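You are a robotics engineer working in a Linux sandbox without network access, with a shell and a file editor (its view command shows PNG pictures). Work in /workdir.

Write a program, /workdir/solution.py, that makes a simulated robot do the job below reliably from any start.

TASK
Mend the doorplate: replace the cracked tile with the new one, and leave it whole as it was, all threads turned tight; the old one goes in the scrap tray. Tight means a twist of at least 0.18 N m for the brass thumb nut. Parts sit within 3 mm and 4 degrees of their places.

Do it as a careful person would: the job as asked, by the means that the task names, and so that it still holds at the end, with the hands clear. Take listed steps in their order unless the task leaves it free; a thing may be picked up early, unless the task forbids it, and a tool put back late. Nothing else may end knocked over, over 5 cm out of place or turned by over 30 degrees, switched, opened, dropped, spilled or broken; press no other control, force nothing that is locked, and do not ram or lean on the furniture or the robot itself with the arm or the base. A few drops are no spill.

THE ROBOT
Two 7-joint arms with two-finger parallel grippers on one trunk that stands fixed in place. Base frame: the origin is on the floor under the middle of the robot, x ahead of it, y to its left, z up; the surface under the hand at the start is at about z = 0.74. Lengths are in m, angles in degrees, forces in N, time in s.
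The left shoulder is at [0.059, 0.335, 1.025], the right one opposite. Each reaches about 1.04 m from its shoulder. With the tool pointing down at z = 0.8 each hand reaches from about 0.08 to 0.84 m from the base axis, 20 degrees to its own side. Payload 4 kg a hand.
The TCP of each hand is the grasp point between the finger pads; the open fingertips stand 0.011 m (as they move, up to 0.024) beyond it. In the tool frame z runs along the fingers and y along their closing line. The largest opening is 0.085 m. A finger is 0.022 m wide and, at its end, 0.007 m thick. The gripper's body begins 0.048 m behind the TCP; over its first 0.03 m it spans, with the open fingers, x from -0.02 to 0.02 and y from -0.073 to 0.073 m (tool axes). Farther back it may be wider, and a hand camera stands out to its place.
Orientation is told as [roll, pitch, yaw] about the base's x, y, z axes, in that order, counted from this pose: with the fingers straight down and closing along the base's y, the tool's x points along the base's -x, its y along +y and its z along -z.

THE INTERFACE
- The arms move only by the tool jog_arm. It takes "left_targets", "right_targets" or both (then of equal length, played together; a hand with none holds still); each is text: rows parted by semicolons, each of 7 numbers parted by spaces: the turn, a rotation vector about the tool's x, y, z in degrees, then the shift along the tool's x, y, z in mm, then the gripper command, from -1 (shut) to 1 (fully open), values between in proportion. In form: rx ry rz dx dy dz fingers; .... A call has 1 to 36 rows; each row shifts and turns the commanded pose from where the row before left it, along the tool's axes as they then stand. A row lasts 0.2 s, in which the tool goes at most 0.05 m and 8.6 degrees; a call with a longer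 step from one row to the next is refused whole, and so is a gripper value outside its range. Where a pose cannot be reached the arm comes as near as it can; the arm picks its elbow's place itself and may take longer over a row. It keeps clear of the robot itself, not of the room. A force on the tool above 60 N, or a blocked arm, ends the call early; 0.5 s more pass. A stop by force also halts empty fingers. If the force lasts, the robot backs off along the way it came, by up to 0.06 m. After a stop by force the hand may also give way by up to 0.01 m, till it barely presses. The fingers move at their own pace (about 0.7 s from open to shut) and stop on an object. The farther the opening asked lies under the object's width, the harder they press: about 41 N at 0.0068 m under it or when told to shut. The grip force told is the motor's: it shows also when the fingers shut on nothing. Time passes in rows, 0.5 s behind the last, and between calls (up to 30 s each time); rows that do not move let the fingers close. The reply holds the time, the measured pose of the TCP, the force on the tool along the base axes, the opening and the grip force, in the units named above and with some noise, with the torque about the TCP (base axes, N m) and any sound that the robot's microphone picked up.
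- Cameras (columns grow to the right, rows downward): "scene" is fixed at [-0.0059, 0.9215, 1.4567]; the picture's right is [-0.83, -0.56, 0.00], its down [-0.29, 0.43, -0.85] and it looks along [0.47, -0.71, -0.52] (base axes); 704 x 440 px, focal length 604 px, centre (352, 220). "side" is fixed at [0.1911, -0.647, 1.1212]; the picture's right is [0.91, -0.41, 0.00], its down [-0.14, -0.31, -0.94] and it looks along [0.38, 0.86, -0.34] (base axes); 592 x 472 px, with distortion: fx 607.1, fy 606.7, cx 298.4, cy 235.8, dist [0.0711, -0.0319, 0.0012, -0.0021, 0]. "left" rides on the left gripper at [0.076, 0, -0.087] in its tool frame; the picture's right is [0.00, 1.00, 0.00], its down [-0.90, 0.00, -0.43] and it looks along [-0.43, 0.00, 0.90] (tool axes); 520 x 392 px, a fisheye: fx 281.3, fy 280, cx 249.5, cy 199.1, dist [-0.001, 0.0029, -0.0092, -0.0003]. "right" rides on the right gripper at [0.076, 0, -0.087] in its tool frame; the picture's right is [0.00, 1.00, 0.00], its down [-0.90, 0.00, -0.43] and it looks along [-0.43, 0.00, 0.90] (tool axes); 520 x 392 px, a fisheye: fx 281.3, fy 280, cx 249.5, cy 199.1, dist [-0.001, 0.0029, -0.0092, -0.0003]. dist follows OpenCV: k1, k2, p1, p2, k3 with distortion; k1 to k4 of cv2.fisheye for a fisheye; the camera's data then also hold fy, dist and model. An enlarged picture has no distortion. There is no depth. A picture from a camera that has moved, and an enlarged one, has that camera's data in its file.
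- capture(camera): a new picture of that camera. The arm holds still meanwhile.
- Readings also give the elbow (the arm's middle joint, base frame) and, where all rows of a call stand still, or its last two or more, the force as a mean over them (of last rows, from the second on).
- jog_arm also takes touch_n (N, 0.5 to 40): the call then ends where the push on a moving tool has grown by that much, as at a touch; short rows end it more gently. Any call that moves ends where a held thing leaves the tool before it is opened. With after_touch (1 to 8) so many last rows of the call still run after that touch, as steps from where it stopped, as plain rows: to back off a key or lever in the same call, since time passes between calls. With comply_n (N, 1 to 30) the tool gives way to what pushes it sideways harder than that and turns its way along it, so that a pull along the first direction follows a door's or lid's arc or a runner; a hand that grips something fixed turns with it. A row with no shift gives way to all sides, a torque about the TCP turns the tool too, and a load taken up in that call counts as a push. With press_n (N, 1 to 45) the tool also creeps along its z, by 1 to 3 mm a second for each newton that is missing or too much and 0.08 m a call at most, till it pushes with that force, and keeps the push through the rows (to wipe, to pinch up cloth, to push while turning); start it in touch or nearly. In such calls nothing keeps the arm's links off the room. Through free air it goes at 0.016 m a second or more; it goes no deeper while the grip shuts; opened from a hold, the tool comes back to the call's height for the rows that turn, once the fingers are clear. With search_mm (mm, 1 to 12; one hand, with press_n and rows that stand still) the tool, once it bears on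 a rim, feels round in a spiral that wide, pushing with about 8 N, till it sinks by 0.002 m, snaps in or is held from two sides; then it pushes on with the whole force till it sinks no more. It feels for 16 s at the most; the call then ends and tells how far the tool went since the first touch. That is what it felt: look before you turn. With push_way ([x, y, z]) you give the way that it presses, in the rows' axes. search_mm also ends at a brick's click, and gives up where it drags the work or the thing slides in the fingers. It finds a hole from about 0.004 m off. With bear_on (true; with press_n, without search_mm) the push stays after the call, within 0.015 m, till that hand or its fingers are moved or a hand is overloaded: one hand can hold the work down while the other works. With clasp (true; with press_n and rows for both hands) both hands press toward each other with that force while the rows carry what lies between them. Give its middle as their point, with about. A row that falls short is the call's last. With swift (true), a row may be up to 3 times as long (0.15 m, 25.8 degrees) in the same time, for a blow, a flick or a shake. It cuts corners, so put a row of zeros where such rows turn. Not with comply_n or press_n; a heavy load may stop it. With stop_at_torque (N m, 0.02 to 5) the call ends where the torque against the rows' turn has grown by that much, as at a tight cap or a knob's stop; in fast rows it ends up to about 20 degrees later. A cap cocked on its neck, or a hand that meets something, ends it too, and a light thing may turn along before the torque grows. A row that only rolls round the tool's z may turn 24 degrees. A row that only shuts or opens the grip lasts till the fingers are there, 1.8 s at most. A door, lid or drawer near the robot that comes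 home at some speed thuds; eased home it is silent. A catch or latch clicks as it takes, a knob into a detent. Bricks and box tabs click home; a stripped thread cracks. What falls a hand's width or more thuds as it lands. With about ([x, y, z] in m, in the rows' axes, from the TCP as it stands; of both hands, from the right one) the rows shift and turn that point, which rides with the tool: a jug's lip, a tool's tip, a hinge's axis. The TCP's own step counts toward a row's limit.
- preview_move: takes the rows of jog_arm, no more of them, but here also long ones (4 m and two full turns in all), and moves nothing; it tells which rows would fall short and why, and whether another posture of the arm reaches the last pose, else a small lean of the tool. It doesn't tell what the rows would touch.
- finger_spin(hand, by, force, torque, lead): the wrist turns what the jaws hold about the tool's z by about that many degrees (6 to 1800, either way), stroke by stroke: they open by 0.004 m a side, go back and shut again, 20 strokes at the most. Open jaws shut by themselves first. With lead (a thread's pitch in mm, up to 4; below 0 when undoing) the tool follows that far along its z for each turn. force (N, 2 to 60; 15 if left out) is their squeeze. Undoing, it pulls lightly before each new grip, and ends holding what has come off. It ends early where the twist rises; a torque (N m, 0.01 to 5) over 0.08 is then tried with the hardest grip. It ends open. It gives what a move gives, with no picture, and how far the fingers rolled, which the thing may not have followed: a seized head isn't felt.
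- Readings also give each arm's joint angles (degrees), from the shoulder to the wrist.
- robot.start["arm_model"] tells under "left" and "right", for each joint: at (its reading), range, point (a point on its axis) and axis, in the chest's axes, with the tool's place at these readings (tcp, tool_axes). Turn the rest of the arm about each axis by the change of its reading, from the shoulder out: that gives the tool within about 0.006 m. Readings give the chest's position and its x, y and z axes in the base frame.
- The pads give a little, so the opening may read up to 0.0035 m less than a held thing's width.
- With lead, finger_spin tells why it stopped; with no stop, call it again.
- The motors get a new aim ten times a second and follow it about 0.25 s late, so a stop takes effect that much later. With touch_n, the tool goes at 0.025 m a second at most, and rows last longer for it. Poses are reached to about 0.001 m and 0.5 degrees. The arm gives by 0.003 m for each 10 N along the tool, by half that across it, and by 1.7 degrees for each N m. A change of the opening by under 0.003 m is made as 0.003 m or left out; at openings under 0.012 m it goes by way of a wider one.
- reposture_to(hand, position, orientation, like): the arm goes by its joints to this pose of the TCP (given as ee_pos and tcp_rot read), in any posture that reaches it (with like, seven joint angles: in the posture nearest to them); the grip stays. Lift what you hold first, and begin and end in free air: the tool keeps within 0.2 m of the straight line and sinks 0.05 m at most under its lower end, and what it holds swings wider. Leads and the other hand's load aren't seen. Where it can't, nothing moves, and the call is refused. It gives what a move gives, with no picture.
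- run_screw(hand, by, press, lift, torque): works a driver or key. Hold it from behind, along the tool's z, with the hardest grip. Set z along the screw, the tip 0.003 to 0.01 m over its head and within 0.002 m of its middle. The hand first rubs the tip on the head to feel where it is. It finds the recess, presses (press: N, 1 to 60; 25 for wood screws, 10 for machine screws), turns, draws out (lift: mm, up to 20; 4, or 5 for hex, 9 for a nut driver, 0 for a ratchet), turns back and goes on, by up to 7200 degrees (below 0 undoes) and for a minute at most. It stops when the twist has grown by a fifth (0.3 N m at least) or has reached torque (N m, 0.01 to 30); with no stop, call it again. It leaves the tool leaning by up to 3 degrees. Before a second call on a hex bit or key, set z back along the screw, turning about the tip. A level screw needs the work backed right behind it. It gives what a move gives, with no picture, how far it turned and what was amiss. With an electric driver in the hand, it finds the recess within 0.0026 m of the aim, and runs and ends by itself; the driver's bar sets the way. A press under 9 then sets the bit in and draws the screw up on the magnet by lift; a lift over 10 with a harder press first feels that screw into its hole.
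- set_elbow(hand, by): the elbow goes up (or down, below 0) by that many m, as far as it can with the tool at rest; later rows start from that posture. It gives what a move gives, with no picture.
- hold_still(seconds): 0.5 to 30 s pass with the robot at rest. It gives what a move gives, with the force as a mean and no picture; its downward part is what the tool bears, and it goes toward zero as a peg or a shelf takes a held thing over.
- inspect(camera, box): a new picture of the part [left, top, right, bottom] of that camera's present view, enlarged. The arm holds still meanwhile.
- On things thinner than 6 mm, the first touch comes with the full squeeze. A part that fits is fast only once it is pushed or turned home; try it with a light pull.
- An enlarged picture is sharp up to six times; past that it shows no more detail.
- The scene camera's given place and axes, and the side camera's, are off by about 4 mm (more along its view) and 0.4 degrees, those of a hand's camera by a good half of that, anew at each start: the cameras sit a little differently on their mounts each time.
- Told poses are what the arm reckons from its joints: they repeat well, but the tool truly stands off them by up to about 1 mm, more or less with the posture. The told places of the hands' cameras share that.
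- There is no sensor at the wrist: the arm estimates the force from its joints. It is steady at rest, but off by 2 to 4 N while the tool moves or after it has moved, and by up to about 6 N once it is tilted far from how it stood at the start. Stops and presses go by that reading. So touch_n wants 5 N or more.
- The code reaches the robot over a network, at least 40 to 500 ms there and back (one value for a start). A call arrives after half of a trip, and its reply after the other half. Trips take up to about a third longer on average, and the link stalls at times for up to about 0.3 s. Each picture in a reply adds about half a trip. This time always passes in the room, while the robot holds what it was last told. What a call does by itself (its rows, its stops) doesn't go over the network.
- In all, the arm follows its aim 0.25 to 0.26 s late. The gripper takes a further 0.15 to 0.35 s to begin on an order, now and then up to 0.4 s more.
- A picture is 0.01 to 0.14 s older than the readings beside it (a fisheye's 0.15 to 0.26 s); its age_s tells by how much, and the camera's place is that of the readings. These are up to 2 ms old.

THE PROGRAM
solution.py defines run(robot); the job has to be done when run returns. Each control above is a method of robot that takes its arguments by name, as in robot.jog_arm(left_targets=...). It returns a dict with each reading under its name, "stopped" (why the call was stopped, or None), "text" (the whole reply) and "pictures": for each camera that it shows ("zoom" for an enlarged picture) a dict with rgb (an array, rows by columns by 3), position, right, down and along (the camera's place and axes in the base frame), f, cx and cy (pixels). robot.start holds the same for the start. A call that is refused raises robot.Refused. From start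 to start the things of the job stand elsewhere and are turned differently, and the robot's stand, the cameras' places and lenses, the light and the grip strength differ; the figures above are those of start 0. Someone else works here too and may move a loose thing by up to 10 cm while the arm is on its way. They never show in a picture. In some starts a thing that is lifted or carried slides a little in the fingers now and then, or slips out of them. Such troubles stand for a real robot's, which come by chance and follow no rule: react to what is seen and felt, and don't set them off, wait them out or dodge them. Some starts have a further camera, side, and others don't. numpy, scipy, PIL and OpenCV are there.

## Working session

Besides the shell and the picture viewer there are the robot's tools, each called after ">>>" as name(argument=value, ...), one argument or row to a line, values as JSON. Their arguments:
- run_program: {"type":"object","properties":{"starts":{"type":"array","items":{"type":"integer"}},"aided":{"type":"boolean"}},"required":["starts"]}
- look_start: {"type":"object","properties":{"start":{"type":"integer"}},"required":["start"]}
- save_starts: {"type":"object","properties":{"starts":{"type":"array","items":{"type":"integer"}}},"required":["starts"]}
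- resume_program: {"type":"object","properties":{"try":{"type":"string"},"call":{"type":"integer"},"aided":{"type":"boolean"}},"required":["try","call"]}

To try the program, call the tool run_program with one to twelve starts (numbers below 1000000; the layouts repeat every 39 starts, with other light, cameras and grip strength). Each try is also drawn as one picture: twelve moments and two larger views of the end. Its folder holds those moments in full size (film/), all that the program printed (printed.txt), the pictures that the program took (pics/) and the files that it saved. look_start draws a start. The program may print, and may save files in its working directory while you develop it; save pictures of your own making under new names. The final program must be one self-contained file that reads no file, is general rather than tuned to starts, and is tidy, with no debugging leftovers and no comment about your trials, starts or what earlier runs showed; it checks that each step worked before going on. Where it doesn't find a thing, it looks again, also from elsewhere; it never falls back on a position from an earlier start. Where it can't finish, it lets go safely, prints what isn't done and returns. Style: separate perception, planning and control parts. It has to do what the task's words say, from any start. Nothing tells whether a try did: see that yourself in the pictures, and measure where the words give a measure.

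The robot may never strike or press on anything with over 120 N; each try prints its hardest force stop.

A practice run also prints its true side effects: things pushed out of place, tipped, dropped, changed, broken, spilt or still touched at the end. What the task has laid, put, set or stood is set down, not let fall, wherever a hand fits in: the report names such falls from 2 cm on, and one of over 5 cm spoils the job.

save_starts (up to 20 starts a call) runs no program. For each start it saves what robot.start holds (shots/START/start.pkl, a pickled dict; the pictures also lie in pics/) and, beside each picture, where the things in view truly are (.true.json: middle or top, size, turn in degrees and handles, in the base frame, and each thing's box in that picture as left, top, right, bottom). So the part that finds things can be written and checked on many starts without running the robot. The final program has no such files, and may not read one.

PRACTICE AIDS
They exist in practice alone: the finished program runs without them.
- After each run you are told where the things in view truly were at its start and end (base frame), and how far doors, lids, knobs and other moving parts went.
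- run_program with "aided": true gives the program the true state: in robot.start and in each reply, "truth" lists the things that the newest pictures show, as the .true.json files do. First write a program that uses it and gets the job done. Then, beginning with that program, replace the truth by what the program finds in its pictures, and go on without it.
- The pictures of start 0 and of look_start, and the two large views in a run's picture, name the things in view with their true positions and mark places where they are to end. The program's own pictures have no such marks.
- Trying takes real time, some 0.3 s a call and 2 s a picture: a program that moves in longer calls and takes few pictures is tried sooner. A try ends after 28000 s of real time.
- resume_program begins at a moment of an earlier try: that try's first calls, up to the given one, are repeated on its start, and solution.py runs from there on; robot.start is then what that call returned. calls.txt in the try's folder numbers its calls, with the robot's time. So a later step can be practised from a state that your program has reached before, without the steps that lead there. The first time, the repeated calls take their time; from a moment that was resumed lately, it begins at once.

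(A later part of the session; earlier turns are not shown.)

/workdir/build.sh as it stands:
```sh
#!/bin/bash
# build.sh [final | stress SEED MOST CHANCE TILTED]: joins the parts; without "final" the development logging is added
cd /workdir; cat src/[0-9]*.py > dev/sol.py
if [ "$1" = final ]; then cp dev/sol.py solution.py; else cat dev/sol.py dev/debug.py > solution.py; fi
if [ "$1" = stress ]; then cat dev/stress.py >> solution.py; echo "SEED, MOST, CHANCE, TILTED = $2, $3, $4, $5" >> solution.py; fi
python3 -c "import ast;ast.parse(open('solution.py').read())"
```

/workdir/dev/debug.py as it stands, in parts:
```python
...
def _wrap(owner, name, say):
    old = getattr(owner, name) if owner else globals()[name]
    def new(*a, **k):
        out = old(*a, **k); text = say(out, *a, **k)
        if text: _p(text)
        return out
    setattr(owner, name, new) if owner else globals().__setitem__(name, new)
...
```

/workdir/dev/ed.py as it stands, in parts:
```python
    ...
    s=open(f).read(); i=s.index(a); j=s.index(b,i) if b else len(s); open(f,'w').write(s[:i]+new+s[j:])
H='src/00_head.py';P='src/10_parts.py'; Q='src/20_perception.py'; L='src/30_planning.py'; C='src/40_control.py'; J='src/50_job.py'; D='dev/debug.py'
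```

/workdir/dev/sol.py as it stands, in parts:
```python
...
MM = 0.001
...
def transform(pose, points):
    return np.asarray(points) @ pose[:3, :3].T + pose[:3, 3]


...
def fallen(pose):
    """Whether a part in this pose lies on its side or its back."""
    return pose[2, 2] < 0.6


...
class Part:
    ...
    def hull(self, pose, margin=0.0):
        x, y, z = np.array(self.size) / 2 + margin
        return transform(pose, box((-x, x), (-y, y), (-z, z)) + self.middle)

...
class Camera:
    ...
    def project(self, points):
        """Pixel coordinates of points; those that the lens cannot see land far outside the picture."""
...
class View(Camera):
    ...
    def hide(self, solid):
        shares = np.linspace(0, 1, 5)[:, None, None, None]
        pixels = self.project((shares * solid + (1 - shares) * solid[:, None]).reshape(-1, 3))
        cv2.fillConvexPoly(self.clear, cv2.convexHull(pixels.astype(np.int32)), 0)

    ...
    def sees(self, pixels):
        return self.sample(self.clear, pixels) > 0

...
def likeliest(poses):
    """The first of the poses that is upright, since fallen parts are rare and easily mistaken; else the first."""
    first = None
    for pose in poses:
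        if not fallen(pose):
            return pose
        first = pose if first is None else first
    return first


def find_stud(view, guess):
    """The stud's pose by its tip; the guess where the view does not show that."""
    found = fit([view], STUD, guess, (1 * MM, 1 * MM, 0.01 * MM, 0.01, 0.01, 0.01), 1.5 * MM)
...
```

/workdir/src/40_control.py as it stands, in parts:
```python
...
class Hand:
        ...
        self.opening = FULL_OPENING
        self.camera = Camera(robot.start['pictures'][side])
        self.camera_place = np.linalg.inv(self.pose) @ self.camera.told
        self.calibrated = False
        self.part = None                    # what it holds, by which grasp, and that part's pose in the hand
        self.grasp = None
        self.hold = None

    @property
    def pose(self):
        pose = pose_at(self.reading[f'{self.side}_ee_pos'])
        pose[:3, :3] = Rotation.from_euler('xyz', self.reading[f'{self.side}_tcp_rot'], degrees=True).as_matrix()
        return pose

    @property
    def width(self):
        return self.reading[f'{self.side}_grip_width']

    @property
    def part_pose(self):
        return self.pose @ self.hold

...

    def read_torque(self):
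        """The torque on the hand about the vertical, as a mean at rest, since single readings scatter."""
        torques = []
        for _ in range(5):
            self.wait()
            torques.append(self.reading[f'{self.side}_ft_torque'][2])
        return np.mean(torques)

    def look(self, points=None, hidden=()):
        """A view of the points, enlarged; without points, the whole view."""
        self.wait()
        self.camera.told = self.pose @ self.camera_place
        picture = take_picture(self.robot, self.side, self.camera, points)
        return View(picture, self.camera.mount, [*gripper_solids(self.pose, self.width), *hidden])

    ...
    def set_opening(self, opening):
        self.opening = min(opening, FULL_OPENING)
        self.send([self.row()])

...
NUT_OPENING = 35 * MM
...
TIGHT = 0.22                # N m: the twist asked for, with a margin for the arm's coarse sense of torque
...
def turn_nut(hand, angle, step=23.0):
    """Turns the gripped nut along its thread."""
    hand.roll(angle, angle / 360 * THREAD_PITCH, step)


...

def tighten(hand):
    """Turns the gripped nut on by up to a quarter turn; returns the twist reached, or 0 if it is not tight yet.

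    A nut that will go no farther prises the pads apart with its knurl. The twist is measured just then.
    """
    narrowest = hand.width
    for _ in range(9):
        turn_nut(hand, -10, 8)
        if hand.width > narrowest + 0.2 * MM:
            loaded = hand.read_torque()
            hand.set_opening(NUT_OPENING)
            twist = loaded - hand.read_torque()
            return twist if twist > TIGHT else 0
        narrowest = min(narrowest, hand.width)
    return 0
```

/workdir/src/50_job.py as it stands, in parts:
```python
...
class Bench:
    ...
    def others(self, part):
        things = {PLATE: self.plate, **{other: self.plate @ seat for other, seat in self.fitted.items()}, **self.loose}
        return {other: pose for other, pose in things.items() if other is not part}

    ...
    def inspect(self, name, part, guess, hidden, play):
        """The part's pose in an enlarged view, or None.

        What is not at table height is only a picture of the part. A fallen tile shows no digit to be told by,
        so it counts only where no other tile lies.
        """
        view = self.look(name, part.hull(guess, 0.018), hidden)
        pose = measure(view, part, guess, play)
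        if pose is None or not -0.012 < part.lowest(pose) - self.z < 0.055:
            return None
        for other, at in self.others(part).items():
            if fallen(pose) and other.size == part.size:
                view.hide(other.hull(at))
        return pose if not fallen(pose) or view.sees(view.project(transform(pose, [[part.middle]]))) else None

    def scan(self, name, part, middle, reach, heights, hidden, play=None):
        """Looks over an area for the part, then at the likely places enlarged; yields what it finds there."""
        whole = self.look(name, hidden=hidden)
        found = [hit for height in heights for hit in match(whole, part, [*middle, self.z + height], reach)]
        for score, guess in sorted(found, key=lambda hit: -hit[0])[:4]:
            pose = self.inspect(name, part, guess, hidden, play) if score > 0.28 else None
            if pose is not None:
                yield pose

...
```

```bash
cd /workdir && sed -n 331,620p src/50*.py; cat dev/debug.py dev/stress.py dev/brief.sh
```

```text
    """The steps of the repair. Each one looks first and checks its result."""

    def __init__(self, robot):
        self.bench = Bench(robot)
        self.handler = Handler(self.bench)
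        self.hand = None            # the hand that works at the plate
        self.pocket = None          # the seat of the seven, in the plate's frame
        self.nuts = {replace(NUT, name=f'{name} thumb nut'): NUT.seat_at(x)
                     for name, x in zip(('left', 'right'), STUDS_X)}
        self.bench.fitted = {FRAME: FRAME.seat_at(0), **self.nuts, **{replace(STUD): STUD.seat_at(x) for x in STUDS_X}}

    def steps(self):
        return [('finding the things', self.survey),
                ('measuring the doorplate', self.study_plate),
                *[(f'taking off the {nut.name}', partial(self.take_off_nut, nut)) for nut in self.nuts],
                ('taking off the frame', self.take_off_frame),
                ('putting the cracked tile in the scrap tray', self.scrap_old_tile),
                ('fitting the new tile', self.fit_new_tile),
                ('fitting the frame', self.fit_frame),
                *[(f'fitting the {nut.name}', partial(self.fit_nut, nut)) for nut in self.nuts],
                *[(f'tightening the {nut.name}', partial(self.tighten_nut, nut)) for nut in self.nuts],
                ('leaving the doorplate where it lay', self.put_plate_back)]

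    def survey(self):
        bench = self.bench
        bench.plate = PLATE.levelled(bench.search(PLATE), bench.z)
        bench.loose[TRAY] = TRAY.levelled(bench.search(TRAY), bench.z)
        bench.loose[NEW_TILE] = bench.search(NEW_TILE, (8 * MM,), [PLATE.hull(bench.plate)], LOOSE)
        spans = {side: span(side, bench.plate[:3, 3]) for side in SIDES}
        self.hand = bench.hands['right' if spans['right'] < UPRIGHT_REACH else min(spans, key=spans.get)]

    def study_plate(self):
        """Calibrates the camera, feels how high the plate lies, reads its digits and maps the table."""
        bench, hand = self.bench, self.hand
        wide = [View(bench.robot.start['pictures'][side], hidden=gripper_solids(other.start, FULL_OPENING))
                for side, other in bench.hands.items()]
        bench.use(hand)
        views = bench.calibrate(hand)
        self.feel_height()
        found = fit(views, PLATE, bench.plate, (*LYING[:2], 0.1 * MM, 0.03, 0.03, 5), 8 * MM, calibrate=True)
        hand.camera.mount = found.mount
        views = [view.mounted(found.mount) for view in views]
        bench.plate, seven = find_seven(views, PLATE.levelled(found.pose, bench.z))
        bench.plate_home = bench.plate
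        bench.table = Table(views + wide, bench.plate)
        bench.fitted.update({OLD_TILE if x == seven else replace(OTHER_TILE): OLD_TILE.seat_at(x) for x in POCKETS_X})
        self.pocket = bench.fitted[OLD_TILE]

    def feel_height(self):
        """Sets the fingertips on the plate's back, on both sides of the frame."""
        bench, hand = self.bench, self.hand
        hand.set_opening(0.075)
        goal = bench.plate @ self.easiest(pose_at((0, 0, BACK_TOP + finger_reach(0.075))))
        if stretch(hand.side, raised(goal, LOOK_HEIGHT)) > ARM_LENGTH:
            return
        bench.travel(hand, raised(goal, 0.035))
        error = hand.lower_to(goal, 10 * MM)
        hand.go(raised(goal, LOOK_HEIGHT))
        if abs(error) < 8 * MM:
            bench.z += error
            bench.plate = raised(bench.plate, error)

    def easiest(self, local):
        """Of a hand pose in the plate's frame and the same turned by half, the one that twists the wrist less."""
        choices = (local, local @ pose_at(yaw=180))
        return min(choices, key=lambda pose: twist_of(self.hand.side, self.bench.plate @ pose))

    def slide_plate(self, goal):
        """Draws the plate over the table by its frame, to the pose that the function `goal` gives."""
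        bench, hand = self.bench, self.hand
        local = self.easiest(FRAME.seat_at(0) @ plain_grasp(FRAME).hand)
        hand.opening = 0.075
        bench.approach_plate(hand, backed_off(local, LOOK_HEIGHT))
        with suppress(Mishap):
            self.handler.reach_down(hand, FRAME, bench.plate @ local)
            hand.set_opening(FRAME.size[1] - SQUEEZE)
            bench.plate = goal()
            hand.go(bench.plate @ local, 8 * MM)
        self.handler.withdraw(hand)
        bench.see_plate(hand)

    def draw_plate_near(self):
        bench, side = self.bench, self.hand.side

        def too_far(plate, reach=UPRIGHT_REACH - 0.015):
            return np.inf if span(side, transform(plate, box(STUDS_X, (0,), (0,)))).max() > reach else 0

        if too_far(bench.plate, UPRIGHT_REACH + 0.01):
            planner = Planner(PLATE, bench.table, bench.loose)
            self.slide_plate(lambda: planner.spot(bench.plate, [yaw_of(bench.plate)], too_far))

    def force_nut(self, nut, start, turn, tries):
        """Leans on the seated nut and calls `turn` till that succeeds; returns its result and the hand's pose.

        The wrist begins `start` off its middle. If the plate turns along, the hand leans harder the next time.
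        """
        bench, hand = self.bench, self.hand
        press = FIRM_PRESS
        for _ in range(tries):
            self.draw_plate_near()
            position = (bench.plate @ self.nuts[nut])[:3, 3]
            yaw = nearest(0, middle_yaw(hand.side, position) + start - yaw_of(bench.plate), NUT_FLATS)
            local = self.nuts[nut] @ plain_grasp(nut, yaw).hand
            hand.opening = NUT_OPENING + 5 * MM
            bench.approach_plate(hand, backed_off(local, LOOK_HEIGHT))
            grip = bench.plate @ local
            with suppress(Mishap):
                self.handler.reach_down(hand, nut, grip)
                grip_nut(hand, press)
                result = turn(hand)
                wind(hand, hand.yaw, grip[2, 3])
                plate = measure(bench.look(hand.side), PLATE, bench.plate, reach=0.08)
                if plate is not None and differs(bench.plate, plate, 0.03, 15):
                    bench.plate = plate
                    press = min(press + FIRM_PRESS / 2, 2.5 * FIRM_PRESS)
                elif result:
                    return result, grip
            self.handler.withdraw(hand)
        raise Trouble(f'the {nut.name} does not turn as it should')

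    def take_off_nut(self, nut):
        bench, hand, seat = self.bench, self.hand, self.nuts[nut]
        del bench.fitted[nut]
        for _ in range(3):
            _, grip = self.force_nut(nut, -160, loosen, 4)
            bench.loose[nut] = bench.plate @ seat
            with suppress(Mishap):
                self.free_nut(nut, grip[2, 3])
            if not hand.part:
                self.handler.withdraw(hand)
            if hand.part or gap(bench.see_seated(hand, nut, seat, None), bench.plate @ seat) > 3 * MM:
                self.put_aside(nut)
                return
        raise Trouble(f'the {nut.name} stays on its stud')

    def free_nut(self, nut, height):
        """Undoes the loose nut and lifts it off its stud, unless the plate comes up with it."""
        bench, hand = self.bench, self.hand
        done = FIRST_TURN
        for wanted in 360 * (THREAD_TURNS + np.array([0.75, 2, 4])):
            unscrew(hand, height, done, wanted)
            hand.shut_on(nut, plain_grasp(nut))
            hand.go(raised(hand.aim, 0.015), 4 * MM)
            plate = measure(bench.look(hand.side), PLATE, bench.plate, LOOSE)
            if plate is None or (plate @ self.nuts[nut])[2, 3] < bench.z + nut.seat + 5 * MM:
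                return
            hand.go(raised(hand.aim, -0.015), 4 * MM)
            hand.let_go()
            done = wanted
        raise Trouble(f'the {nut.name} does not come off its stud')

    def put_aside(self, part):
        def on_table(pose):
            return not leans(pose) and pose[2, 3] < self.bench.z + 4 * MM

        self.handler.bring(part, self.hand, partial(self.handler.park, self.hand, self.hand), on_table)

    def release(self, part):
        """Looks at the plate from over a part that only lies on it, and counts that part as loose."""
        bench = self.bench
        hover = backed_off(self.easiest(bench.fitted[part] @ plain_grasp(part).hand), LOOK_HEIGHT)
        bench.approach_plate(self.hand, hover)
        bench.loose[part] = bench.plate @ bench.fitted.pop(part)

    def take_off_frame(self):
        self.release(FRAME)
        self.put_aside(FRAME)

    def scrap_old_tile(self):
        bench, handler, hand = self.bench, self.handler, self.hand
        self.release(OLD_TILE)
        spans = {side: span(side, bench.loose[TRAY][:3, 3]) for side in SIDES}
        if spans[hand.side] > UPRIGHT_REACH - 0.1:
            hand = bench.hands[min(spans, key=spans.get)]

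        def deliver():
            guess = bench.loose[TRAY]
            twist = hand.yaw - middle_yaw(hand.side, guess[:3, 3])
            yaw = yaw_of(hand.part_pose) + np.clip(twist, -150, 150) - twist
            handler.carry_over(hand, pose_at(guess[:3, 3], yaw))
            tray = bench.see(hand, TRAY)
            if gap(guess, tray) < 0.02:
                place = pose_at([*tray[:2, 3], bench.z + TRAY_FLOOR], yaw)
                beyond = span(hand.side, place[:3, 3]) - UPRIGHT_REACH
                handler.set_down(hand, drawn_in(hand.side, place, np.clip(beyond, 0, 0.018)))

        def in_tray(pose):
            footing = OLD_TILE.footing(pose)
            return (not leans(footing) and footing[2, 3] < bench.z + 0.012 and gap(footing, bench.loose[TRAY]) < 0.05
                    and gap(footing, bench.see(bench.active, TRAY)) < 0.05)

        handler.bring(OLD_TILE, hand, deliver, in_tray)

    def seat(self, part, seat, entry, tolerance=(2.5 * MM, 3)):
        """Brings a loose part to a pose in the plate's frame, which it enters `entry` higher up."""
        bench, hand = self.bench, self.hand

        def deliver():
            turn = 0 if part.symmetry else yaw_of(self.easiest(seat) @ hand.hold)
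            self.handler.fit_in(hand, seat @ pose_at(yaw=turn), entry)

        def seated(pose):
            return not differs(turned_like(part, pose, bench.plate @ seat), bench.plate @ seat, *tolerance)

        self.handler.bring(part, hand, deliver, seated, bench.plate @ seat if part.symmetry else None)

    def fit_part(self, part, seat, rim):
        self.seat(part, seat, rim - part.seat)
        del self.bench.loose[part]
        self.bench.fitted[part] = seat

    def fit_new_tile(self):
        self.fit_part(NEW_TILE, self.pocket, BACK_TOP)

    def fit_frame(self):
        self.fit_part(FRAME, FRAME.seat_at(0), STUD_TOP)

    def fit_nut(self, nut):
        """Sets the nut on its stud and runs it down to the frame."""
        bench, handler, hand, seat = self.bench, self.handler, self.hand, self.nuts[nut]
        thread_start = raised(seat, THREAD_TURNS * THREAD_PITCH)
        for _ in range(3):
            self.draw_plate_near()
            self.seat(nut, thread_start, STUD_TOP - thread_start[2, 3], (4 * MM, 10))
            grip = pose_at([*bench.loose[nut][:2, 3], bench.z + nut.seat], hand.yaw) @ plain_grasp(nut).hand
            turns = (bench.loose[nut][2, 3] - bench.z - nut.seat) / THREAD_PITCH
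            turns = THREAD_TURNS if turns > THREAD_TURNS - 1 else turns - 1
            with suppress(Mishap):
                hand.opening = NUT_OPENING
                handler.reach_down(hand, nut, raised(grip, turns * THREAD_PITCH))
                run_down(hand, grip[2, 3], turns)
            handler.withdraw(hand)
            if not differs(bench.see_seated(hand, nut, seat), bench.plate @ seat, 3 * MM, 5):
                del bench.loose[nut]
                bench.fitted[nut] = seat
                return
        raise Trouble(f'the {nut.name} does not run down its thread')

    def tighten_nut(self, nut):
        twist, _ = self.force_nut(nut, 45, tighten, 16)
        print(f'The {nut.name} is tightened with {twist:.2f} N m.')
        self.handler.withdraw(self.hand)
        self.bench.see_plate(self.hand)

    def put_plate_back(self):
        bench = self.bench
        for _ in range(2):
            if differs(bench.plate_home, bench.plate, 1.5 * MM, 1.5):
                self.slide_plate(lambda: bench.plate_home)

    def finish(self):
        """Sets down whatever is still held and takes the hands away."""
        bench, handler = self.bench, self.handler
        for hand in bench.hands.values():
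            with suppress(Trouble, bench.robot.Refused):
                if hand.part and hand.part.lowest(hand.part_pose) > bench.z + STUD_TOP:
                    handler.park(hand, hand)
            with suppress(Trouble, bench.robot.Refused):
                if hand.part:
                    hand.feel(raised(hand.aim, bench.z - hand.part.lowest(hand.part_pose)))
                if hand.aim[2, 3] < bench.z + 0.08:
                    handler.withdraw(hand)
            with suppress(Trouble, bench.robot.Refused):
                hand.rest()


def run(robot):
    job = Job(robot)
    steps = job.steps()
    try:
        while steps:
            steps[0][1]()
            steps.pop(0)
        print('The doorplate is mended.')
    except (Trouble, robot.Refused) as trouble:
        print(f'Stopped because {trouble}. Not done: ' + ', '.join(name for name, _ in steps) + '.')
    job.finish()


# ---------------- development logging (not part of the final file) ----------------
import pickle, traceback, time as _time
np.set_printoptions(precision=1, suppress=True, linewidth=200)
_LOG = open('log.txt', 'w', buffering=1)
_S = {'t': 0, 'calls': 0, 'pics': [], 'depth': 0}
def _p(*a): print('%6.1f c%d' % (_S['t'], _S['calls']), *a, file=_LOG)
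def _d(p): return 'None' if p is None else '%s y%.1f t%s' % (p[:3, 3] * 1000, yaw_of(p), tilt_of(p))
def _pp(part, p): return 'mid %s low %.1f up%s foot %s' % (transform(p, part.middle) * 1000, part.lowest(p) * 1000, p[:3, 2] * 10, _d(part.footing(p)).split('] ', 1)[1])
def _truth(part, p):
    try:
        t = _S.get('truth') or []
        t = t['things'] if isinstance(t, dict) else t
        t = [x for x in t if part.name.split()[-1] in x['name'].split()[-1] and 'centre' in x]
        if not t: return ''
        m = transform(p, part.middle); x = min(t, key=lambda x: np.linalg.norm(x['centre'] - m))
        return '   TRUTH %s err %s tilt %s' % (x['name'][:7], (m - x['centre']) * 1000, x.get('tilt'))
    except Exception as e: return ' ?%r' % e
def _j(h): return 'j%s' % np.round(h.reading[h.side + '_joint angles']).astype(int)
class _Robot:
    def __init__(s, r): s.r = r; s.start = r.start; s.Refused = r.Refused
    def __getattr__(s, n):
        def f(**k):
            try: out = getattr(s.r, n)(**k)
            except s.r.Refused as e: _p('REFUSED', n, k, e); raise
            _S['calls'] += 1; _S['t'] = out.get('time_s', _S['t'])
            if out.get('stopped') and 'as much as was asked' not in out['stopped']: _p('   stopped:', out['stopped'][:200])
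            if out.get('pictures') and 'truth' in out: _S['truth'] = out['truth']
            for key in out:
                if 'sound' in key or 'heard' in key: _p('   SOUND', key, out[key])
            return out
        return f
def _wrap(owner, name, say):
    old = getattr(owner, name) if owner else globals()[name]
    def new(*a, **k):
        out = old(*a, **k); text = say(out, *a, **k)
        if text: _p(text)
        return out
    setattr(owner, name, new) if owner else globals().__setitem__(name, new)
_wrap(None, 'fit', lambda o, views, part, guess, *a, **k: (a[0] is not TUMBLED and (o.support > 0.4 or a[0] is not LOOSE)) and '      fit %s %.2f %s d%s' % (part.name, o.support, _d(o.pose), (o.pose[:3, 3] - guess[:3, 3]) * 1000) + (' mount %s' % _d(o.mount) if k.get('calibrate') else ''))
_wrap(None, 'measure', lambda o, view, part, *a, **k: '    MEASURE FAILED %s' % part.name if o is None else None)
_wrap(None, 'match', lambda o, view, part, c, reach, *a, **k: reach > 0.02 and '      match %s r%.2f %s' % (part.name, reach, ' '.join('%.2f%s' % (s, p[:2, 3] * 1000) for s, p in o)))
_wrap(Planner, 'grasp', lambda o, pl, wanted, pose, *a: '  GRASP %s %s steps %d effort %.1f awk %.1f twist %.0f w%.0f hand %s' % (pl.part.name, o[0], o[1].steps, o[1].effort, pl.awkwardness(*o, pose), twist_of(o[0], pose @ o[1].hand), o[1].width * 1000, _d(pose @ o[1].hand)))
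_wrap(Planner, 'parking', lambda o, pl, side, g, *a: '  parking %s hand %s' % (_pp(pl.part, o), _d(o @ g.hand)))
_wrap(Bench, 'see', lambda o, b, h, part, *a: '  see %s %s%s' % (part.name, _pp(part, o), _truth(part, o)))
_wrap(Hand, 'rest', lambda o, h: '  rest %s %s' % (h.side, _j(h)))
_wrap(Handler, 'recover', lambda o, j, h, part, t: '  RECOVERED from: %s' % t)
_wrap(Hand, 'feel', lambda o, h, goal, *a: '  feel %s short %.1f xy%s F%s w%.1f %s' % (h.side, o * 1000, (h.pose[:2, 3] - goal[:2, 3]) * 1000, np.array(h.reading[h.side + '_ft_force']), h.width * 1000, ('touch ' if h.reading['stopped'] else '') + _j(h)))
_wrap(Hand, 'shut_on', lambda o, h, part, g: '  shut %s w%.1f f%.0f %s' % (part.name, h.width * 1000, h.reading[h.side + '_gripper_force'], _d(h.pose)))
_wrap(Hand, 'wiggle', lambda o, h, r: '  WIGGLE z%.1f' % (h.pose[2, 3] * 1000))
_wrap(None, 'turn_nut', lambda o, h, angle, *a, **k: '  turn %.0f yaw %.0f w%.1f z%.1f F%s T%.2f j7 %.0f' % (angle, h.yaw, h.width * 1000, h.pose[2, 3] * 1000, np.array(h.reading[h.side + '_ft_force']), h.reading[h.side + '_ft_torque'][2], h.reading[h.side + '_joint angles'][6]))
_wrap(Handler, 'see_hold', lambda o, j, h, *a: '  hold %s' % _d(h.hold))
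_wrap(Job, 'feel_height', lambda o, j: '  level %.1f' % (j.bench.z * 1000))
_wrap(Job, 'slide_plate', lambda o, j, g: '  SLID to %s' % _d(j.bench.plate))
_wrap(Hand, 'read_torque', lambda o, h: '  torque %.2f w%.1f' % (o, h.width * 1000))
_blocked = Blocked.__init__
def _say_blocked(s, m): Trouble.__init__(s, m); _p('BLOCKED', m, *[(_j(h), _d(h.pose), 'aim', _d(h.aim)) for h in _S['job'].bench.hands.values() if h.side in m])
Blocked.__init__ = _say_blocked
_steps = Job.steps
def _logged(job):
    _S['job'] = job
    def one(name, step):
        def f():
            _p('==', name, _d(job.bench.plate))
            try: step()
            except Exception: _p(traceback.format_exc()); raise
            if name.startswith('measuring'): cv2.imwrite('table.png', job.bench.table.free[::-1, ::-1].astype('u1') * 255)
        return name, f
    return [one(*s) for s in _steps(job)]
Job.steps = _logged
_run = run
def run(robot):
    t = _time.time(); _run(_Robot(robot)); _p('end'); print('sim %.0f s, real %.0f s' % (_S['t'], _time.time() - t))


# ---------------- development only: forced drops, to practise the recovery ----------------
_send = Hand.send
_D = {'n': 0}
def _dropping(h, rows, **stops):
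    if 'rng' not in _D: _D['rng'] = np.random.default_rng(int(abs(h.robot.start['pictures']['scene']['position'][0]) * 1e5) + SEED)
    rng, bench = _D['rng'], _S['job'].bench
    carried = h.part and not stops and len(rows) >= 3 and not leans(h.pose) and gap(h.aim, h.pose) > 0.03
    if not carried or _D['n'] >= MOST or rng.random() > CHANCE or _D.get('busy'):
        return _send(h, rows, **stops)
    _D['n'] += 1; _D['busy'] = True
    part, k, shut = h.part, int(rng.integers(0, len(rows))), h.opening
    tilt = rng.random() < TILTED and part is not FRAME
    side = f'{h.side}_targets'
    wide = ' %.3f' % min(2 * (h.width + 0.012) / FULL_OPENING - 1, 1)
    if tilt:
        h.reading = h.robot.jog_arm(**{side: ';'.join(rows[:k + 1])}); h.aim, h.yaw = h.pose, h.measured_yaw()
        pose = h.part_pose; back = raised(h.aim, 0.015)
        way = heading(bearing(back[:3, 3] - shoulder(h.side)) + 90)
        h.move(raised(back, 0.02)); h.move(moved(raised(back, 0.02), 0, (*(-way * rng.uniform(50, 80)), 0)))
        h.part = None; h.set_opening(h.width + 0.012); h.wait(); h.rest(); h.move(raised(back, 0.02))
    else:
        rows = rows[:k] + [r.rsplit(' ', 1)[0] + wide for r in rows[k:k + 3]]
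        h.reading = h.robot.jog_arm(**{side: ';'.join(rows)}); h.wait()
        h.aim, h.yaw, pose, h.part = h.pose, h.measured_yaw(), h.part_pose, None
    h.set_opening(shut)
    _D['busy'] = False
    _p('FORCED DROP', part.name, 'tilted' if tilt else '', _d(pose))
    raise Slipped(f'the {part.name} was dropped for practice', pose)
Hand.send = _dropping
#!/bin/bash
# brief.sh RUN [from [to]]: the log without the fits
grep -v "      fit\|      match\|^ *File\|^    [a-z~^ ]\|  turn \|MEASURE F" /workdir/runs/$1/log.txt | awk -v a=${2:-0} -v b=${3:-99999} '{c=substr($2,2)+0} c>=a && c<=b' | sed 's/(right hand): the held.*//; s/(left hand): the held.*//; s/ t\[-0\.  0\.\]//; s/up\[ 0\.  0\. 10\.\]//; s/  */ /g' | cut -c1-170
```

```bash
cd /workdir && python3 - <<'E'
import re
p='src/50_job.py'; s=open(p).read()
old=s[s.index("        for other, at in self.others(part).items():\n            if fallen(pose) and"):s.index("    def scan(self")]
new='''        if not fallen(pose):
            return pose
        for other, at in self.others(part).items():
            if other.size == part.size:
                view.hide(other.hull(at))
        return pose if view.sees(view.project(transform(pose, [[part.middle]]))) else None

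'''
open(p,'w').write(s.replace(old,new))
E
./build.sh
```

```text
(no output)
```

>>> run_program(
  starts=[19],
  aided=true,
)

```text
start 19: the program ran to its end; ended at 1635 s after 814 calls; force stops 0; side effects: none; picture: runs/022_start19/film.png
truly, at the start (base frame, m): doorplate back middle [0.674, -0.106, 0.762], turned -70.0 degrees; new tile middle [0.693, -0.397, 0.754], turned -65.0 degrees; number five tile middle [0.658, -0.06, 0.758], turned -70.0 degrees; number three tile middle [0.691, -0.152, 0.758], turned -70.0 degrees; tile frame middle [0.674, -0.106, 0.769], turned -70.0 degrees; brass thumb nut middle [0.643, -0.02, 0.78], turned -70.0 degrees; brass thumb nut middle [0.706, -0.191, 0.78], turned -70.0 degrees; cracked tile middle [0.674, -0.106, 0.758], turned -70.0 degrees; scrap tray top [0.701, 0.161, 0.744], turned -121.0 degrees; scrap tray middle [0.701, 0.161, 0.752], turned -121.0 degrees; tile board middle [0.716, -0.454, 0.748], turned -90.0 degrees
truly, at the end (base frame, m): doorplate back middle [0.679, -0.109, 0.762], turned -69.0 degrees; new tile middle [0.678, -0.109, 0.758], turned -70.0 degrees; number five tile middle [0.661, -0.063, 0.758], turned -70.0 degrees; number three tile middle [0.696, -0.155, 0.758], turned -69.0 degrees; tile frame middle [0.678, -0.109, 0.769], turned -69.0 degrees; brass thumb nut middle [0.646, -0.024, 0.78], turned -127.0 degrees; brass thumb nut middle [0.711, -0.194, 0.781], turned 163.0 degrees; cracked tile middle [0.702, 0.16, 0.75], turned -53.0 degrees; scrap tray top [0.701, 0.161, 0.744], turned -121.0 degrees
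Stopped because the left thumb nut does not turn as it should. Not done: tightening the left thumb nut, tightening the right thumb nut, leaving the doorplate where it lay.
sim 1635 s, real 2328 s
```

```bash
cd /workdir; grep -n "== " runs/022_start19/log.txt; awk '/== tightening the left/{f=1} f' runs/022_start19/log.txt | grep -v "      fit\|      match" | cut -c1-130 | head -120
```

```text
1:   0.0 c0 == finding the things None
17:  17.6 c16 == measuring the doorplate [ 671.7 -106.4  740. ] y109.9 t[-0.  0.]
29:  63.6 c32 == taking off the left thumb nut [ 674.2 -105.4  739.6] y-70.1 t[-0.  0.]
52: 220.0 c80 == taking off the right thumb nut [ 674.1 -105.7  739.6] y-70.0 t[-0.  0.]
78: 379.6 c131 == taking off the frame [ 675.7 -105.6  739.6] y-68.6 t[-0.  0.]
91: 416.5 c151 == putting the cracked tile in the scrap tray [ 673.6 -105.7  739.6] y-68.3 t[-0.  0.]
146: 532.9 c212 == fitting the new tile [ 675.1 -105.8  739.6] y-68.4 t[-0.  0.]
170: 575.4 c235 == fitting the frame [ 674.8 -105.2  739.6] y-68.2 t[-0.  0.]
184: 611.9 c256 == fitting the left thumb nut [ 674.9 -105.8  739.6] y-68.2 t[-0.  0.]
210: 762.5 c313 == fitting the right thumb nut [ 674.7 -106.2  739.6] y-68.4 t[-0.  0.]
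237: 918.5 c372 == tightening the left thumb nut [ 675.1 -105.1  739.6] y-68.5 t[-0.  0.]
 918.5 c372 == tightening the left thumb nut [ 675.1 -105.1  739.6] y-68.5 t[-0.  0.]
 931.8 c377   feel right short -0.3 xy[-0.1  0.1] F[0.6 0.5 1. ] w38.4 j[ 38  62  27  52 -25  71  51]
 940.1 c382   turn -10 yaw -146 w24.0 z802.2 F[-1.9 -1.8  7.8] T0.00 j7 26
 941.5 c383   turn -10 yaw -156 w24.0 z802.2 F[-2.7 -2.6  7.7] T0.03 j7 16
 942.9 c384   turn -10 yaw -166 w24.0 z802.2 F[-2.2 -1.5  6.8] T0.23 j7 7
 944.3 c385   turn -10 yaw -176 w24.0 z802.1 F[-1.2  0.6  6.9] T0.24 j7 -2
 945.7 c386   turn -10 yaw -186 w24.3 z801.9 F[ 0.3 -0.8  7.8] T0.41 j7 -12
 953.2 c391   torque 0.17 w24.3
 962.6 c397   torque 0.04 w35.5
 980.4 c407   feel right short -0.5 xy[-0.2 -0.3] F[ 2.2 -1.3  0.6] w40.3 j[ 42  64  39  52 -36  73  56]
 989.2 c412   turn -10 yaw -146 w25.0 z801.8 F[-1.2 -0.2  6.9] T0.33 j7 30
 996.5 c417   torque 0.10 w25.0
1005.8 c423   torque -0.00 w35.2
1022.3 c433   feel right short -0.4 xy[-0.1  0.5] F[-0.1 -0.4  2.1] w40.0 j[ 45  67  50  52 -46  77  60]
1030.5 c438   turn -10 yaw -146 w25.0 z802.1 F[ 0.3 -1.5  6.5] T0.38 j7 31
1038.0 c443   torque 0.20 w25.0
1047.2 c449   torque 0.06 w34.9
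1063.9 c459   feel right short -0.6 xy[0.3 0.3] F[ 0.5 -0.6  0.8] w40.0 j[ 46  68  55  53 -51  79  62]
1072.0 c464   turn -10 yaw -146 w25.0 z801.9 F[-1.9 -2.3  6.5] T0.39 j7 32
1079.4 c469   torque 0.15 w25.0
1088.6 c475   torque -0.02 w34.9
1104.8 c485   feel right short -0.5 xy[-0.3  0. ] F[ 0.5 -0.7  0.9] w39.7 j[ 46  68  56  52 -52  80  62]
1112.5 c490   turn -10 yaw -146 w25.0 z802.0 F[ 0.  -0.9  6.9] T0.39 j7 32
1113.8 c491   turn -10 yaw -156 w25.6 z801.3 F[-1.2 -1.3  6.2] T0.40 j7 22
1121.2 c496   torque 0.26 w25.6
1130.7 c502   torque 0.11 w34.9
1147.2 c512   feel right short -0.5 xy[ 0.  -0.2] F[-0.4  0.2  1. ] w40.6 j[ 47  69  57  52 -53  80  62]
1155.2 c517   turn -10 yaw -146 w24.3 z802.3 F[-0.1 -1.8  7.2] T0.42 j7 32
1156.7 c518   turn -10 yaw -156 w25.6 z801.4 F[-0.3 -0.4  7.5] T0.40 j7 22
1164.0 c523   torque 0.24 w25.6
1173.3 c529   torque 0.11 w35.5
1189.9 c539   feel right short -0.4 xy[-0.2 -0.4] F[ 0.3 -1.6  0. ] w40.3 j[ 46  69  57  52 -53  80  62]
1197.9 c544   turn -10 yaw -146 w24.3 z802.2 F[-1.3 -1.2  6.5] T0.33 j7 32
1199.2 c545   turn -10 yaw -156 w25.6 z801.2 F[-0.9 -1.   5.8] T0.28 j7 22
1206.6 c550   torque 0.11 w25.6
1216.0 c556   torque -0.01 w35.5
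1235.4 c568   feel right short -0.1 xy[-0.1 -0.1] F[-0.2 -0.7 -0.3] w40.3 j[ 47  69  59  52 -54  80  62]
1244.0 c573   turn -10 yaw -146 w24.3 z802.0 F[-0.2  0.5  5.6] T0.36 j7 32
1245.3 c574   turn -10 yaw -156 w25.6 z801.3 F[ 0.3 -1.9  5.6] T0.46 j7 23
1252.7 c579   torque 0.32 w25.6
1262.2 c585   torque 0.18 w35.5
1278.7 c595   feel right short 0.2 xy[-0.6 -0.5] F[ 0.4 -0.9  2.1] w40.3 j[ 48  70  61  53 -56  81  63]
1287.8 c600   turn -10 yaw -146 w24.0 z802.3 F[-0.4 -1.9  5.2] T0.38 j7 32
1289.1 c601   turn -10 yaw -156 w25.3 z801.4 F[-1.7 -1.8  6. ] T0.39 j7 23
1296.6 c606   torque 0.17 w25.6
1306.0 c612   torque 0.05 w35.5
1322.5 c622   feel right short -0.4 xy[-0.4 -0.2] F[ 1.6 -2.2 -0.2] w40.3 j[ 48  71  64  52 -59  82  64]
1331.0 c627   turn -10 yaw -146 w24.0 z801.8 F[-0.6  0.6  7.1] T0.37 j7 33
1332.4 c628   turn -10 yaw -156 w25.3 z801.2 F[-0.5 -1.5  2.8] T0.47 j7 24
1339.8 c633   torque 0.26 w25.3
1349.5 c639   torque 0.13 w35.2
1365.9 c649   feel right short 0.6 xy[-0.1 -0.3] F[-1.4  0.1  1. ] w40.3 j[ 48  71  64  52 -59  83  64]
1374.7 c654   turn -10 yaw -146 w24.0 z802.4 F[-2.2 -1.5  7.8] T0.32 j7 33
1376.1 c655   turn -10 yaw -156 w25.3 z801.6 F[-0.8 -0.9  5. ] T0.31 j7 23
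1383.4 c660   torque 0.11 w25.3
1392.8 c666   torque -0.02 w35.2
1409.2 c676   feel right short 0.4 xy[-0.3  0.1] F[ 0.1 -1.7  0.7] w40.3 j[ 49  72  66  52 -61  84  64]
1417.7 c681   turn -10 yaw -147 w24.0 z802.3 F[-2.8 -1.4  6.5] T0.37 j7 33
1419.2 c682   turn -10 yaw -157 w25.3 z801.3 F[-2.5 -0.5  5.8] T0.49 j7 24
1426.6 c687   torque 0.35 w25.3
1436.0 c693   torque 0.19 w35.2
1452.5 c703   feel right short -0.4 xy[-0.5 -0.1] F[-1.2 -1.1  1.6] w40.3 j[ 49  72  66  53 -61  83  65]
1461.1 c708   turn -10 yaw -146 w24.0 z802.3 F[-1.2 -1.3  7.8] T0.32 j7 33
1462.5 c709   turn -10 yaw -156 w25.3 z801.5 F[-0.4 -1.8  5.6] T0.41 j7 24
1470.0 c714   torque 0.20 w25.3
1479.7 c720   torque 0.04 w35.2
1496.6 c730   feel right short -0.1 xy[-0.9 -0.3] F[ 0.6 -0.1  0.7] w40.0 j[ 49  72  69  53 -63  84  65]
1505.2 c735   turn -10 yaw -146 w24.0 z801.7 F[-3.2 -0.8  7.7] T0.04 j7 34
1506.7 c736   turn -10 yaw -156 w25.3 z800.8 F[-1.5 -1.3  5.1] T0.40 j7 24
1514.1 c741   torque 0.33 w25.3
1523.5 c747   torque 0.17 w35.2
1542.7 c759   feel right short -0.1 xy[0.3 0.4] F[-0.6 -1.2  0.1] w40.3 j[ 49  73  70  52 -64  85  65]
1550.4 c764   turn -10 yaw -146 w24.0 z801.7 F[-1.8 -1.1  6. ] T0.16 j7 34
1551.9 c765   turn -10 yaw -156 w25.3 z800.9 F[-2.9 -0.8  4.6] T0.46 j7 24
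1559.5 c770   torque 0.27 w25.3
1568.8 c776   torque 0.10 w35.2
1585.8 c786   feel right short 0.0 xy[0.4 0.6] F[-1.3 -1.2  1. ] w40.0 j[ 49  73  71  52 -65  86  65]
1594.3 c791   turn -10 yaw -146 w24.3 z801.4 F[-2.3 -0.3  7.5] T0.08 j7 33
1595.6 c792   turn -10 yaw -156 w25.0 z801.0 F[-0.9 -1.2  5.2] T0.42 j7 25
1603.1 c797   torque 0.23 w25.0
1612.5 c803   torque 0.06 w34.9
1619.4 c808 Traceback (most recent call last):
  File "solution.py", line 1852, in f
    try: step()
         ~~~~^^
  File "solution.py", line 1749, in tighten_nut
    twist, _ = self.force_nut(nut, 45, tighten, 16)
               ~~~~~~~~~~~~~~^^^^^^^^^^^^^^^^^^^^^^
  File "solution.py", line 1628, in force_nut
    raise Trouble(f'the {nut.name} does not turn as it should')
<run_path>.Trouble: the left thumb nut does not turn as it should

1631.1 c811   rest right j[  0  -5   1 121   0  64   1]
1634.7 c814   rest left j[ -2  -4  -1 121   0  64   2]
1634.7 c814 end
```

```bash
cd /workdir && grep -c SOUND runs/022_start19/log.txt; python3 - <<'E'
p='src/40_control.py'; s=open(p).read()
old=s[s.index("    def read_torque(self):"):s.index("    def look(self, points")]
s=s.replace(old,'')
s=s.replace('''    @property
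    def part_pose(self):''','''    @property
    def torque(self):
        return self.reading[f'{self.side}_ft_torque'][2]

    @property
    def part_pose(self):''')
old=s[s.index("def tighten(hand):"):]
new='''def tighten(hand):
    """Turns the gripped nut on by up to a quarter turn; returns the twist reached, or 0 if it is not tight yet.

    A nut that will go no farther prises the pads apart with its knurl. The twist is what the torque drops by
    when the fingers open, since the reading has an offset that changes with every move of the arm.
    """
    narrowest = hand.width
    for _ in range(9):
        turn_nut(hand, -10, 8)
        if hand.width > narrowest + 0.2 * MM:
            loaded = hand.torque
            hand.set_opening(NUT_OPENING)
            twist = loaded - hand.torque
            return twist if twist > TIGHT else 0
        narrowest = min(narrowest, hand.width)
    return 0


'''
s=s.replace(old,new)
open(p,'w').write(s)
p='dev/debug.py'; s=open(p).read()
s=s.replace("_wrap(Hand, 'read_torque', lambda o, h: '  torque %.2f w%.1f' % (o, h.width * 1000))","_wrap(None, 'tighten', lambda o, h: '  TIGHTEN %.2f opened T%.2f' % (o, h.torque))")
open(p,'w').write(s)
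E
tail -5 src/40_control.py; grep -n "read_torque" src/*.py dev/debug.py; ./build.sh stress 0 5 0.35 0.3; nproc; uptime
```

```text
0
            return twist if twist > TIGHT else 0
        narrowest = min(narrowest, hand.width)
    return 0


2
 19:43:35 up  6:47,  0 users,  load average: 0.00, 0.00, 0.00
```

>>> run_program(
  starts=[2],
  aided=true,
)

```text
start 2: the program ran to its end; ended at 968 s after 546 calls; force stops 0; side effects: none; picture: runs/023_start2/film.png
truly, at the start (base frame, m): doorplate back middle [0.441, -0.076, 0.762], turned -70.0 degrees; new tile middle [0.5, -0.349, 0.754], turned -153.0 degrees; number five tile middle [0.424, -0.03, 0.758], turned -70.0 degrees; number three tile middle [0.458, -0.122, 0.758], turned -70.0 degrees; tile frame middle [0.441, -0.076, 0.769], turned -70.0 degrees; brass thumb nut middle [0.41, 0.01, 0.78], turned -70.0 degrees; brass thumb nut middle [0.472, -0.161, 0.78], turned -70.0 degrees; cracked tile middle [0.441, -0.076, 0.758], turned -70.0 degrees; scrap tray top [0.534, 0.208, 0.744], turned -80.0 degrees; scrap tray middle [0.534, 0.208, 0.752], turned -80.0 degrees; doorplate leaflet middle [0.761, -0.003, 0.873], turned -98.0 degrees; tile board middle [0.573, -0.397, 0.748], turned -90.0 degrees
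truly, at the end (base frame, m): doorplate back middle [0.439, -0.076, 0.762], turned -70.0 degrees; new tile middle [0.439, -0.076, 0.758], turned -70.0 degrees; number five tile middle [0.422, -0.029, 0.758], turned -70.0 degrees; number three tile middle [0.456, -0.122, 0.758], turned -70.0 degrees; tile frame middle [0.44, -0.076, 0.769], turned -70.0 degrees; brass thumb nut middle [0.408, 0.009, 0.78], turned -82.0 degrees; brass thumb nut middle [0.47, -0.162, 0.78], turned -137.0 degrees; cracked tile middle [0.535, 0.215, 0.75], turned -59.0 degrees; scrap tray top [0.534, 0.208, 0.744], turned -80.0 degrees; scrap tray middle [0.534, 0.208, 0.752], turned -80.0 degrees; tile board middle [0.573, -0.397, 0.748], turned -90.0 degrees
Trying again, because the left thumb nut was dropped for practice.
Trying again, because the cracked tile was dropped for practice.
Trying again, because the cracked tile slipped out of the fingers.
Trying again, because the new tile slipped out of the fingers.
Trying again, because the tile frame was dropped for practice.
Trying again, because the left thumb nut was dropped for practice.
Trying again, because the right thumb nut slipped out of the fingers.
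The left thumb nut is tightened with 0.28 N m.
The right thumb nut is tightened with 0.41 N m.
The doorplate is mended.
sim 968 s, real 1386 s
```

```bash
cd /workdir; grep -n "FORCED\|RECOV\|TIGHTEN\|GRASP\|== \|BLOCK\|SOUND" runs/023_start2/log.txt | cut -c1-190
```

```text
1:   0.0 c0 == finding the things None
13:   9.4 c14 == measuring the doorplate [439.1 -75.4 740. ] y109.6 t[-0.  0.]
25:  46.8 c30 == taking off the left thumb nut [440.1 -76.4 739.3] y-70.4 t[-0.  0.]
44: 166.8 c74 FORCED DROP left thumb nut  [319.2 -29.5 792.8] y-92.8 t[-0.  -0.1]
47: 170.2 c78   RECOVERED from: the left thumb nut was dropped for practice
48: 170.2 c78 == taking off the right thumb nut [439.8 -76.6 739.3] y-70.3 t[-0.  0.]
73: 299.9 c131 == taking off the frame [440.9 -75.3 739.3] y-69.2 t[-0.  0.]
75: 304.3 c134   GRASP tile frame right steps 0 effort 0.0 awk 0.1 twist 78 w58 hand [438.5 -75.7 785.3] y-68.0 t[-0.  0.]
86: 330.3 c153 == putting the cracked tile in the scrap tray [438.5 -75.7 739.3] y-68.0 t[-0.  0.]
88: 333.5 c156   GRASP cracked tile left steps 0 effort 0.0 awk 0.0 twist 21 w50 hand [438.8 -76.  778.4] y112.0 t[-0.  0.]
100: 376.8 c178 FORCED DROP cracked tile  [498.1 102.6 793.2] y-67.9 t[ 0.  -0.1]
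114: 385.6 c187   RECOVERED from: the cracked tile was dropped for practice
115: 385.6 c187   GRASP cracked tile left steps 0 effort 0.0 awk 0.0 twist 31 w50 hand [474.4  16.3 777.8] y111.9 t[-4.1 11.8]
128: 404.9 c200   RECOVERED from: the cracked tile slipped out of the fingers
131: 406.6 c202 == fitting the new tile [439.  -75.2 739.3] y-67.9 t[-0.  0.]
132: 406.6 c202   GRASP new tile right steps 0 effort 0.0 awk 2.8 twist 29 w50 hand [ 498.6 -349.8  768.3] y-152.9 t[0.4 0.5]
141: 431.3 c217   RECOVERED from: the new tile slipped out of the fingers
142: 431.3 c217   GRASP new tile right steps 0 effort 0.0 awk 2.8 twist 27 w50 hand [ 497.8 -350.6  772.9] y-154.8 t[-0.  0.]
154: 456.3 c237 == fitting the frame [438.7 -75.9 739.3] y-68.0 t[-0.  0.]
155: 456.3 c237   GRASP tile frame right steps 0 effort 0.0 awk 0.1 twist 80 w58 hand [537.1 -28.4 760.3] y-67.6 t[-0.  0.]
160: 472.3 c248 FORCED DROP tile frame  [396.6 -92.4 793.2] y-67.7 t[-0.4  0. ]
172: 480.0 c257   RECOVERED from: the tile frame was dropped for practice
173: 480.0 c257   GRASP tile frame right steps 0 effort 0.0 awk 0.3 twist 79 w58 hand [468.2 -63.9 789. ] y-68.0 t[-12.5  31. ]
187: 507.7 c279 == fitting the left thumb nut [438.9 -75.9 739.3] y-68.1 t[-0.  0.]
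188: 507.7 c279   GRASP left thumb nut right steps 0 effort 0.0 awk 0.0 twist 7 w25 hand [321.2 -30.3 769.5] y-137.8 t[-0.  0.]
193: 523.6 c289 FORCED DROP left thumb nut  [361.4 -22.1 793.5] y-61.8 t[0.2 0.2]
213: 526.5 c293   RECOVERED from: the left thumb nut was dropped for practice
214: 526.5 c293   GRASP left thumb nut right steps 0 effort 0.0 awk 0.0 twist 19 w25 hand [345.3 -26.6 769.5] y-151.8 t[-0.  0.]
241: 659.4 c354 == fitting the right thumb nut [437.9 -77.2 739.3] y-68.5 t[-0.  0.]
242: 659.4 c354   GRASP right thumb nut right steps 0 effort 0.0 awk 0.0 twist 18 w25 hand [ 379.8 -184.8  769.5] y-136.7 t[-0.  0.]
367: 716.7 c399   RECOVERED from: the right thumb nut slipped out of the fingers
368: 716.7 c399   GRASP right thumb nut right steps 1 effort 0.0 awk 0.4 twist 97 w25 hand [ 398.4 -221.8  764.4] y-64.7 t[49.7 23.5]
377: 749.1 c417   GRASP right thumb nut right steps 0 effort 0.0 awk 0.0 twist 20 w25 hand [ 382.2 -200.3  769.7] y-137.4 t[-0.  0.]
404: 881.3 c481 == tightening the left thumb nut [439.2 -74.9 739.3] y-69.3 t[-0.  0.]
414: 905.9 c497   TIGHTEN 0.28 opened T0.00
421: 911.8 c504 == tightening the right thumb nut [439.1 -75.1 739.3] y-69.3 t[-0.  0.]
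431: 934.4 c521   TIGHTEN 0.41 opened T-0.01
438: 940.3 c528 == leaving the doorplate where it lay [438.5 -75.1 739.3] y-69.1 t[-0.  0.]
```

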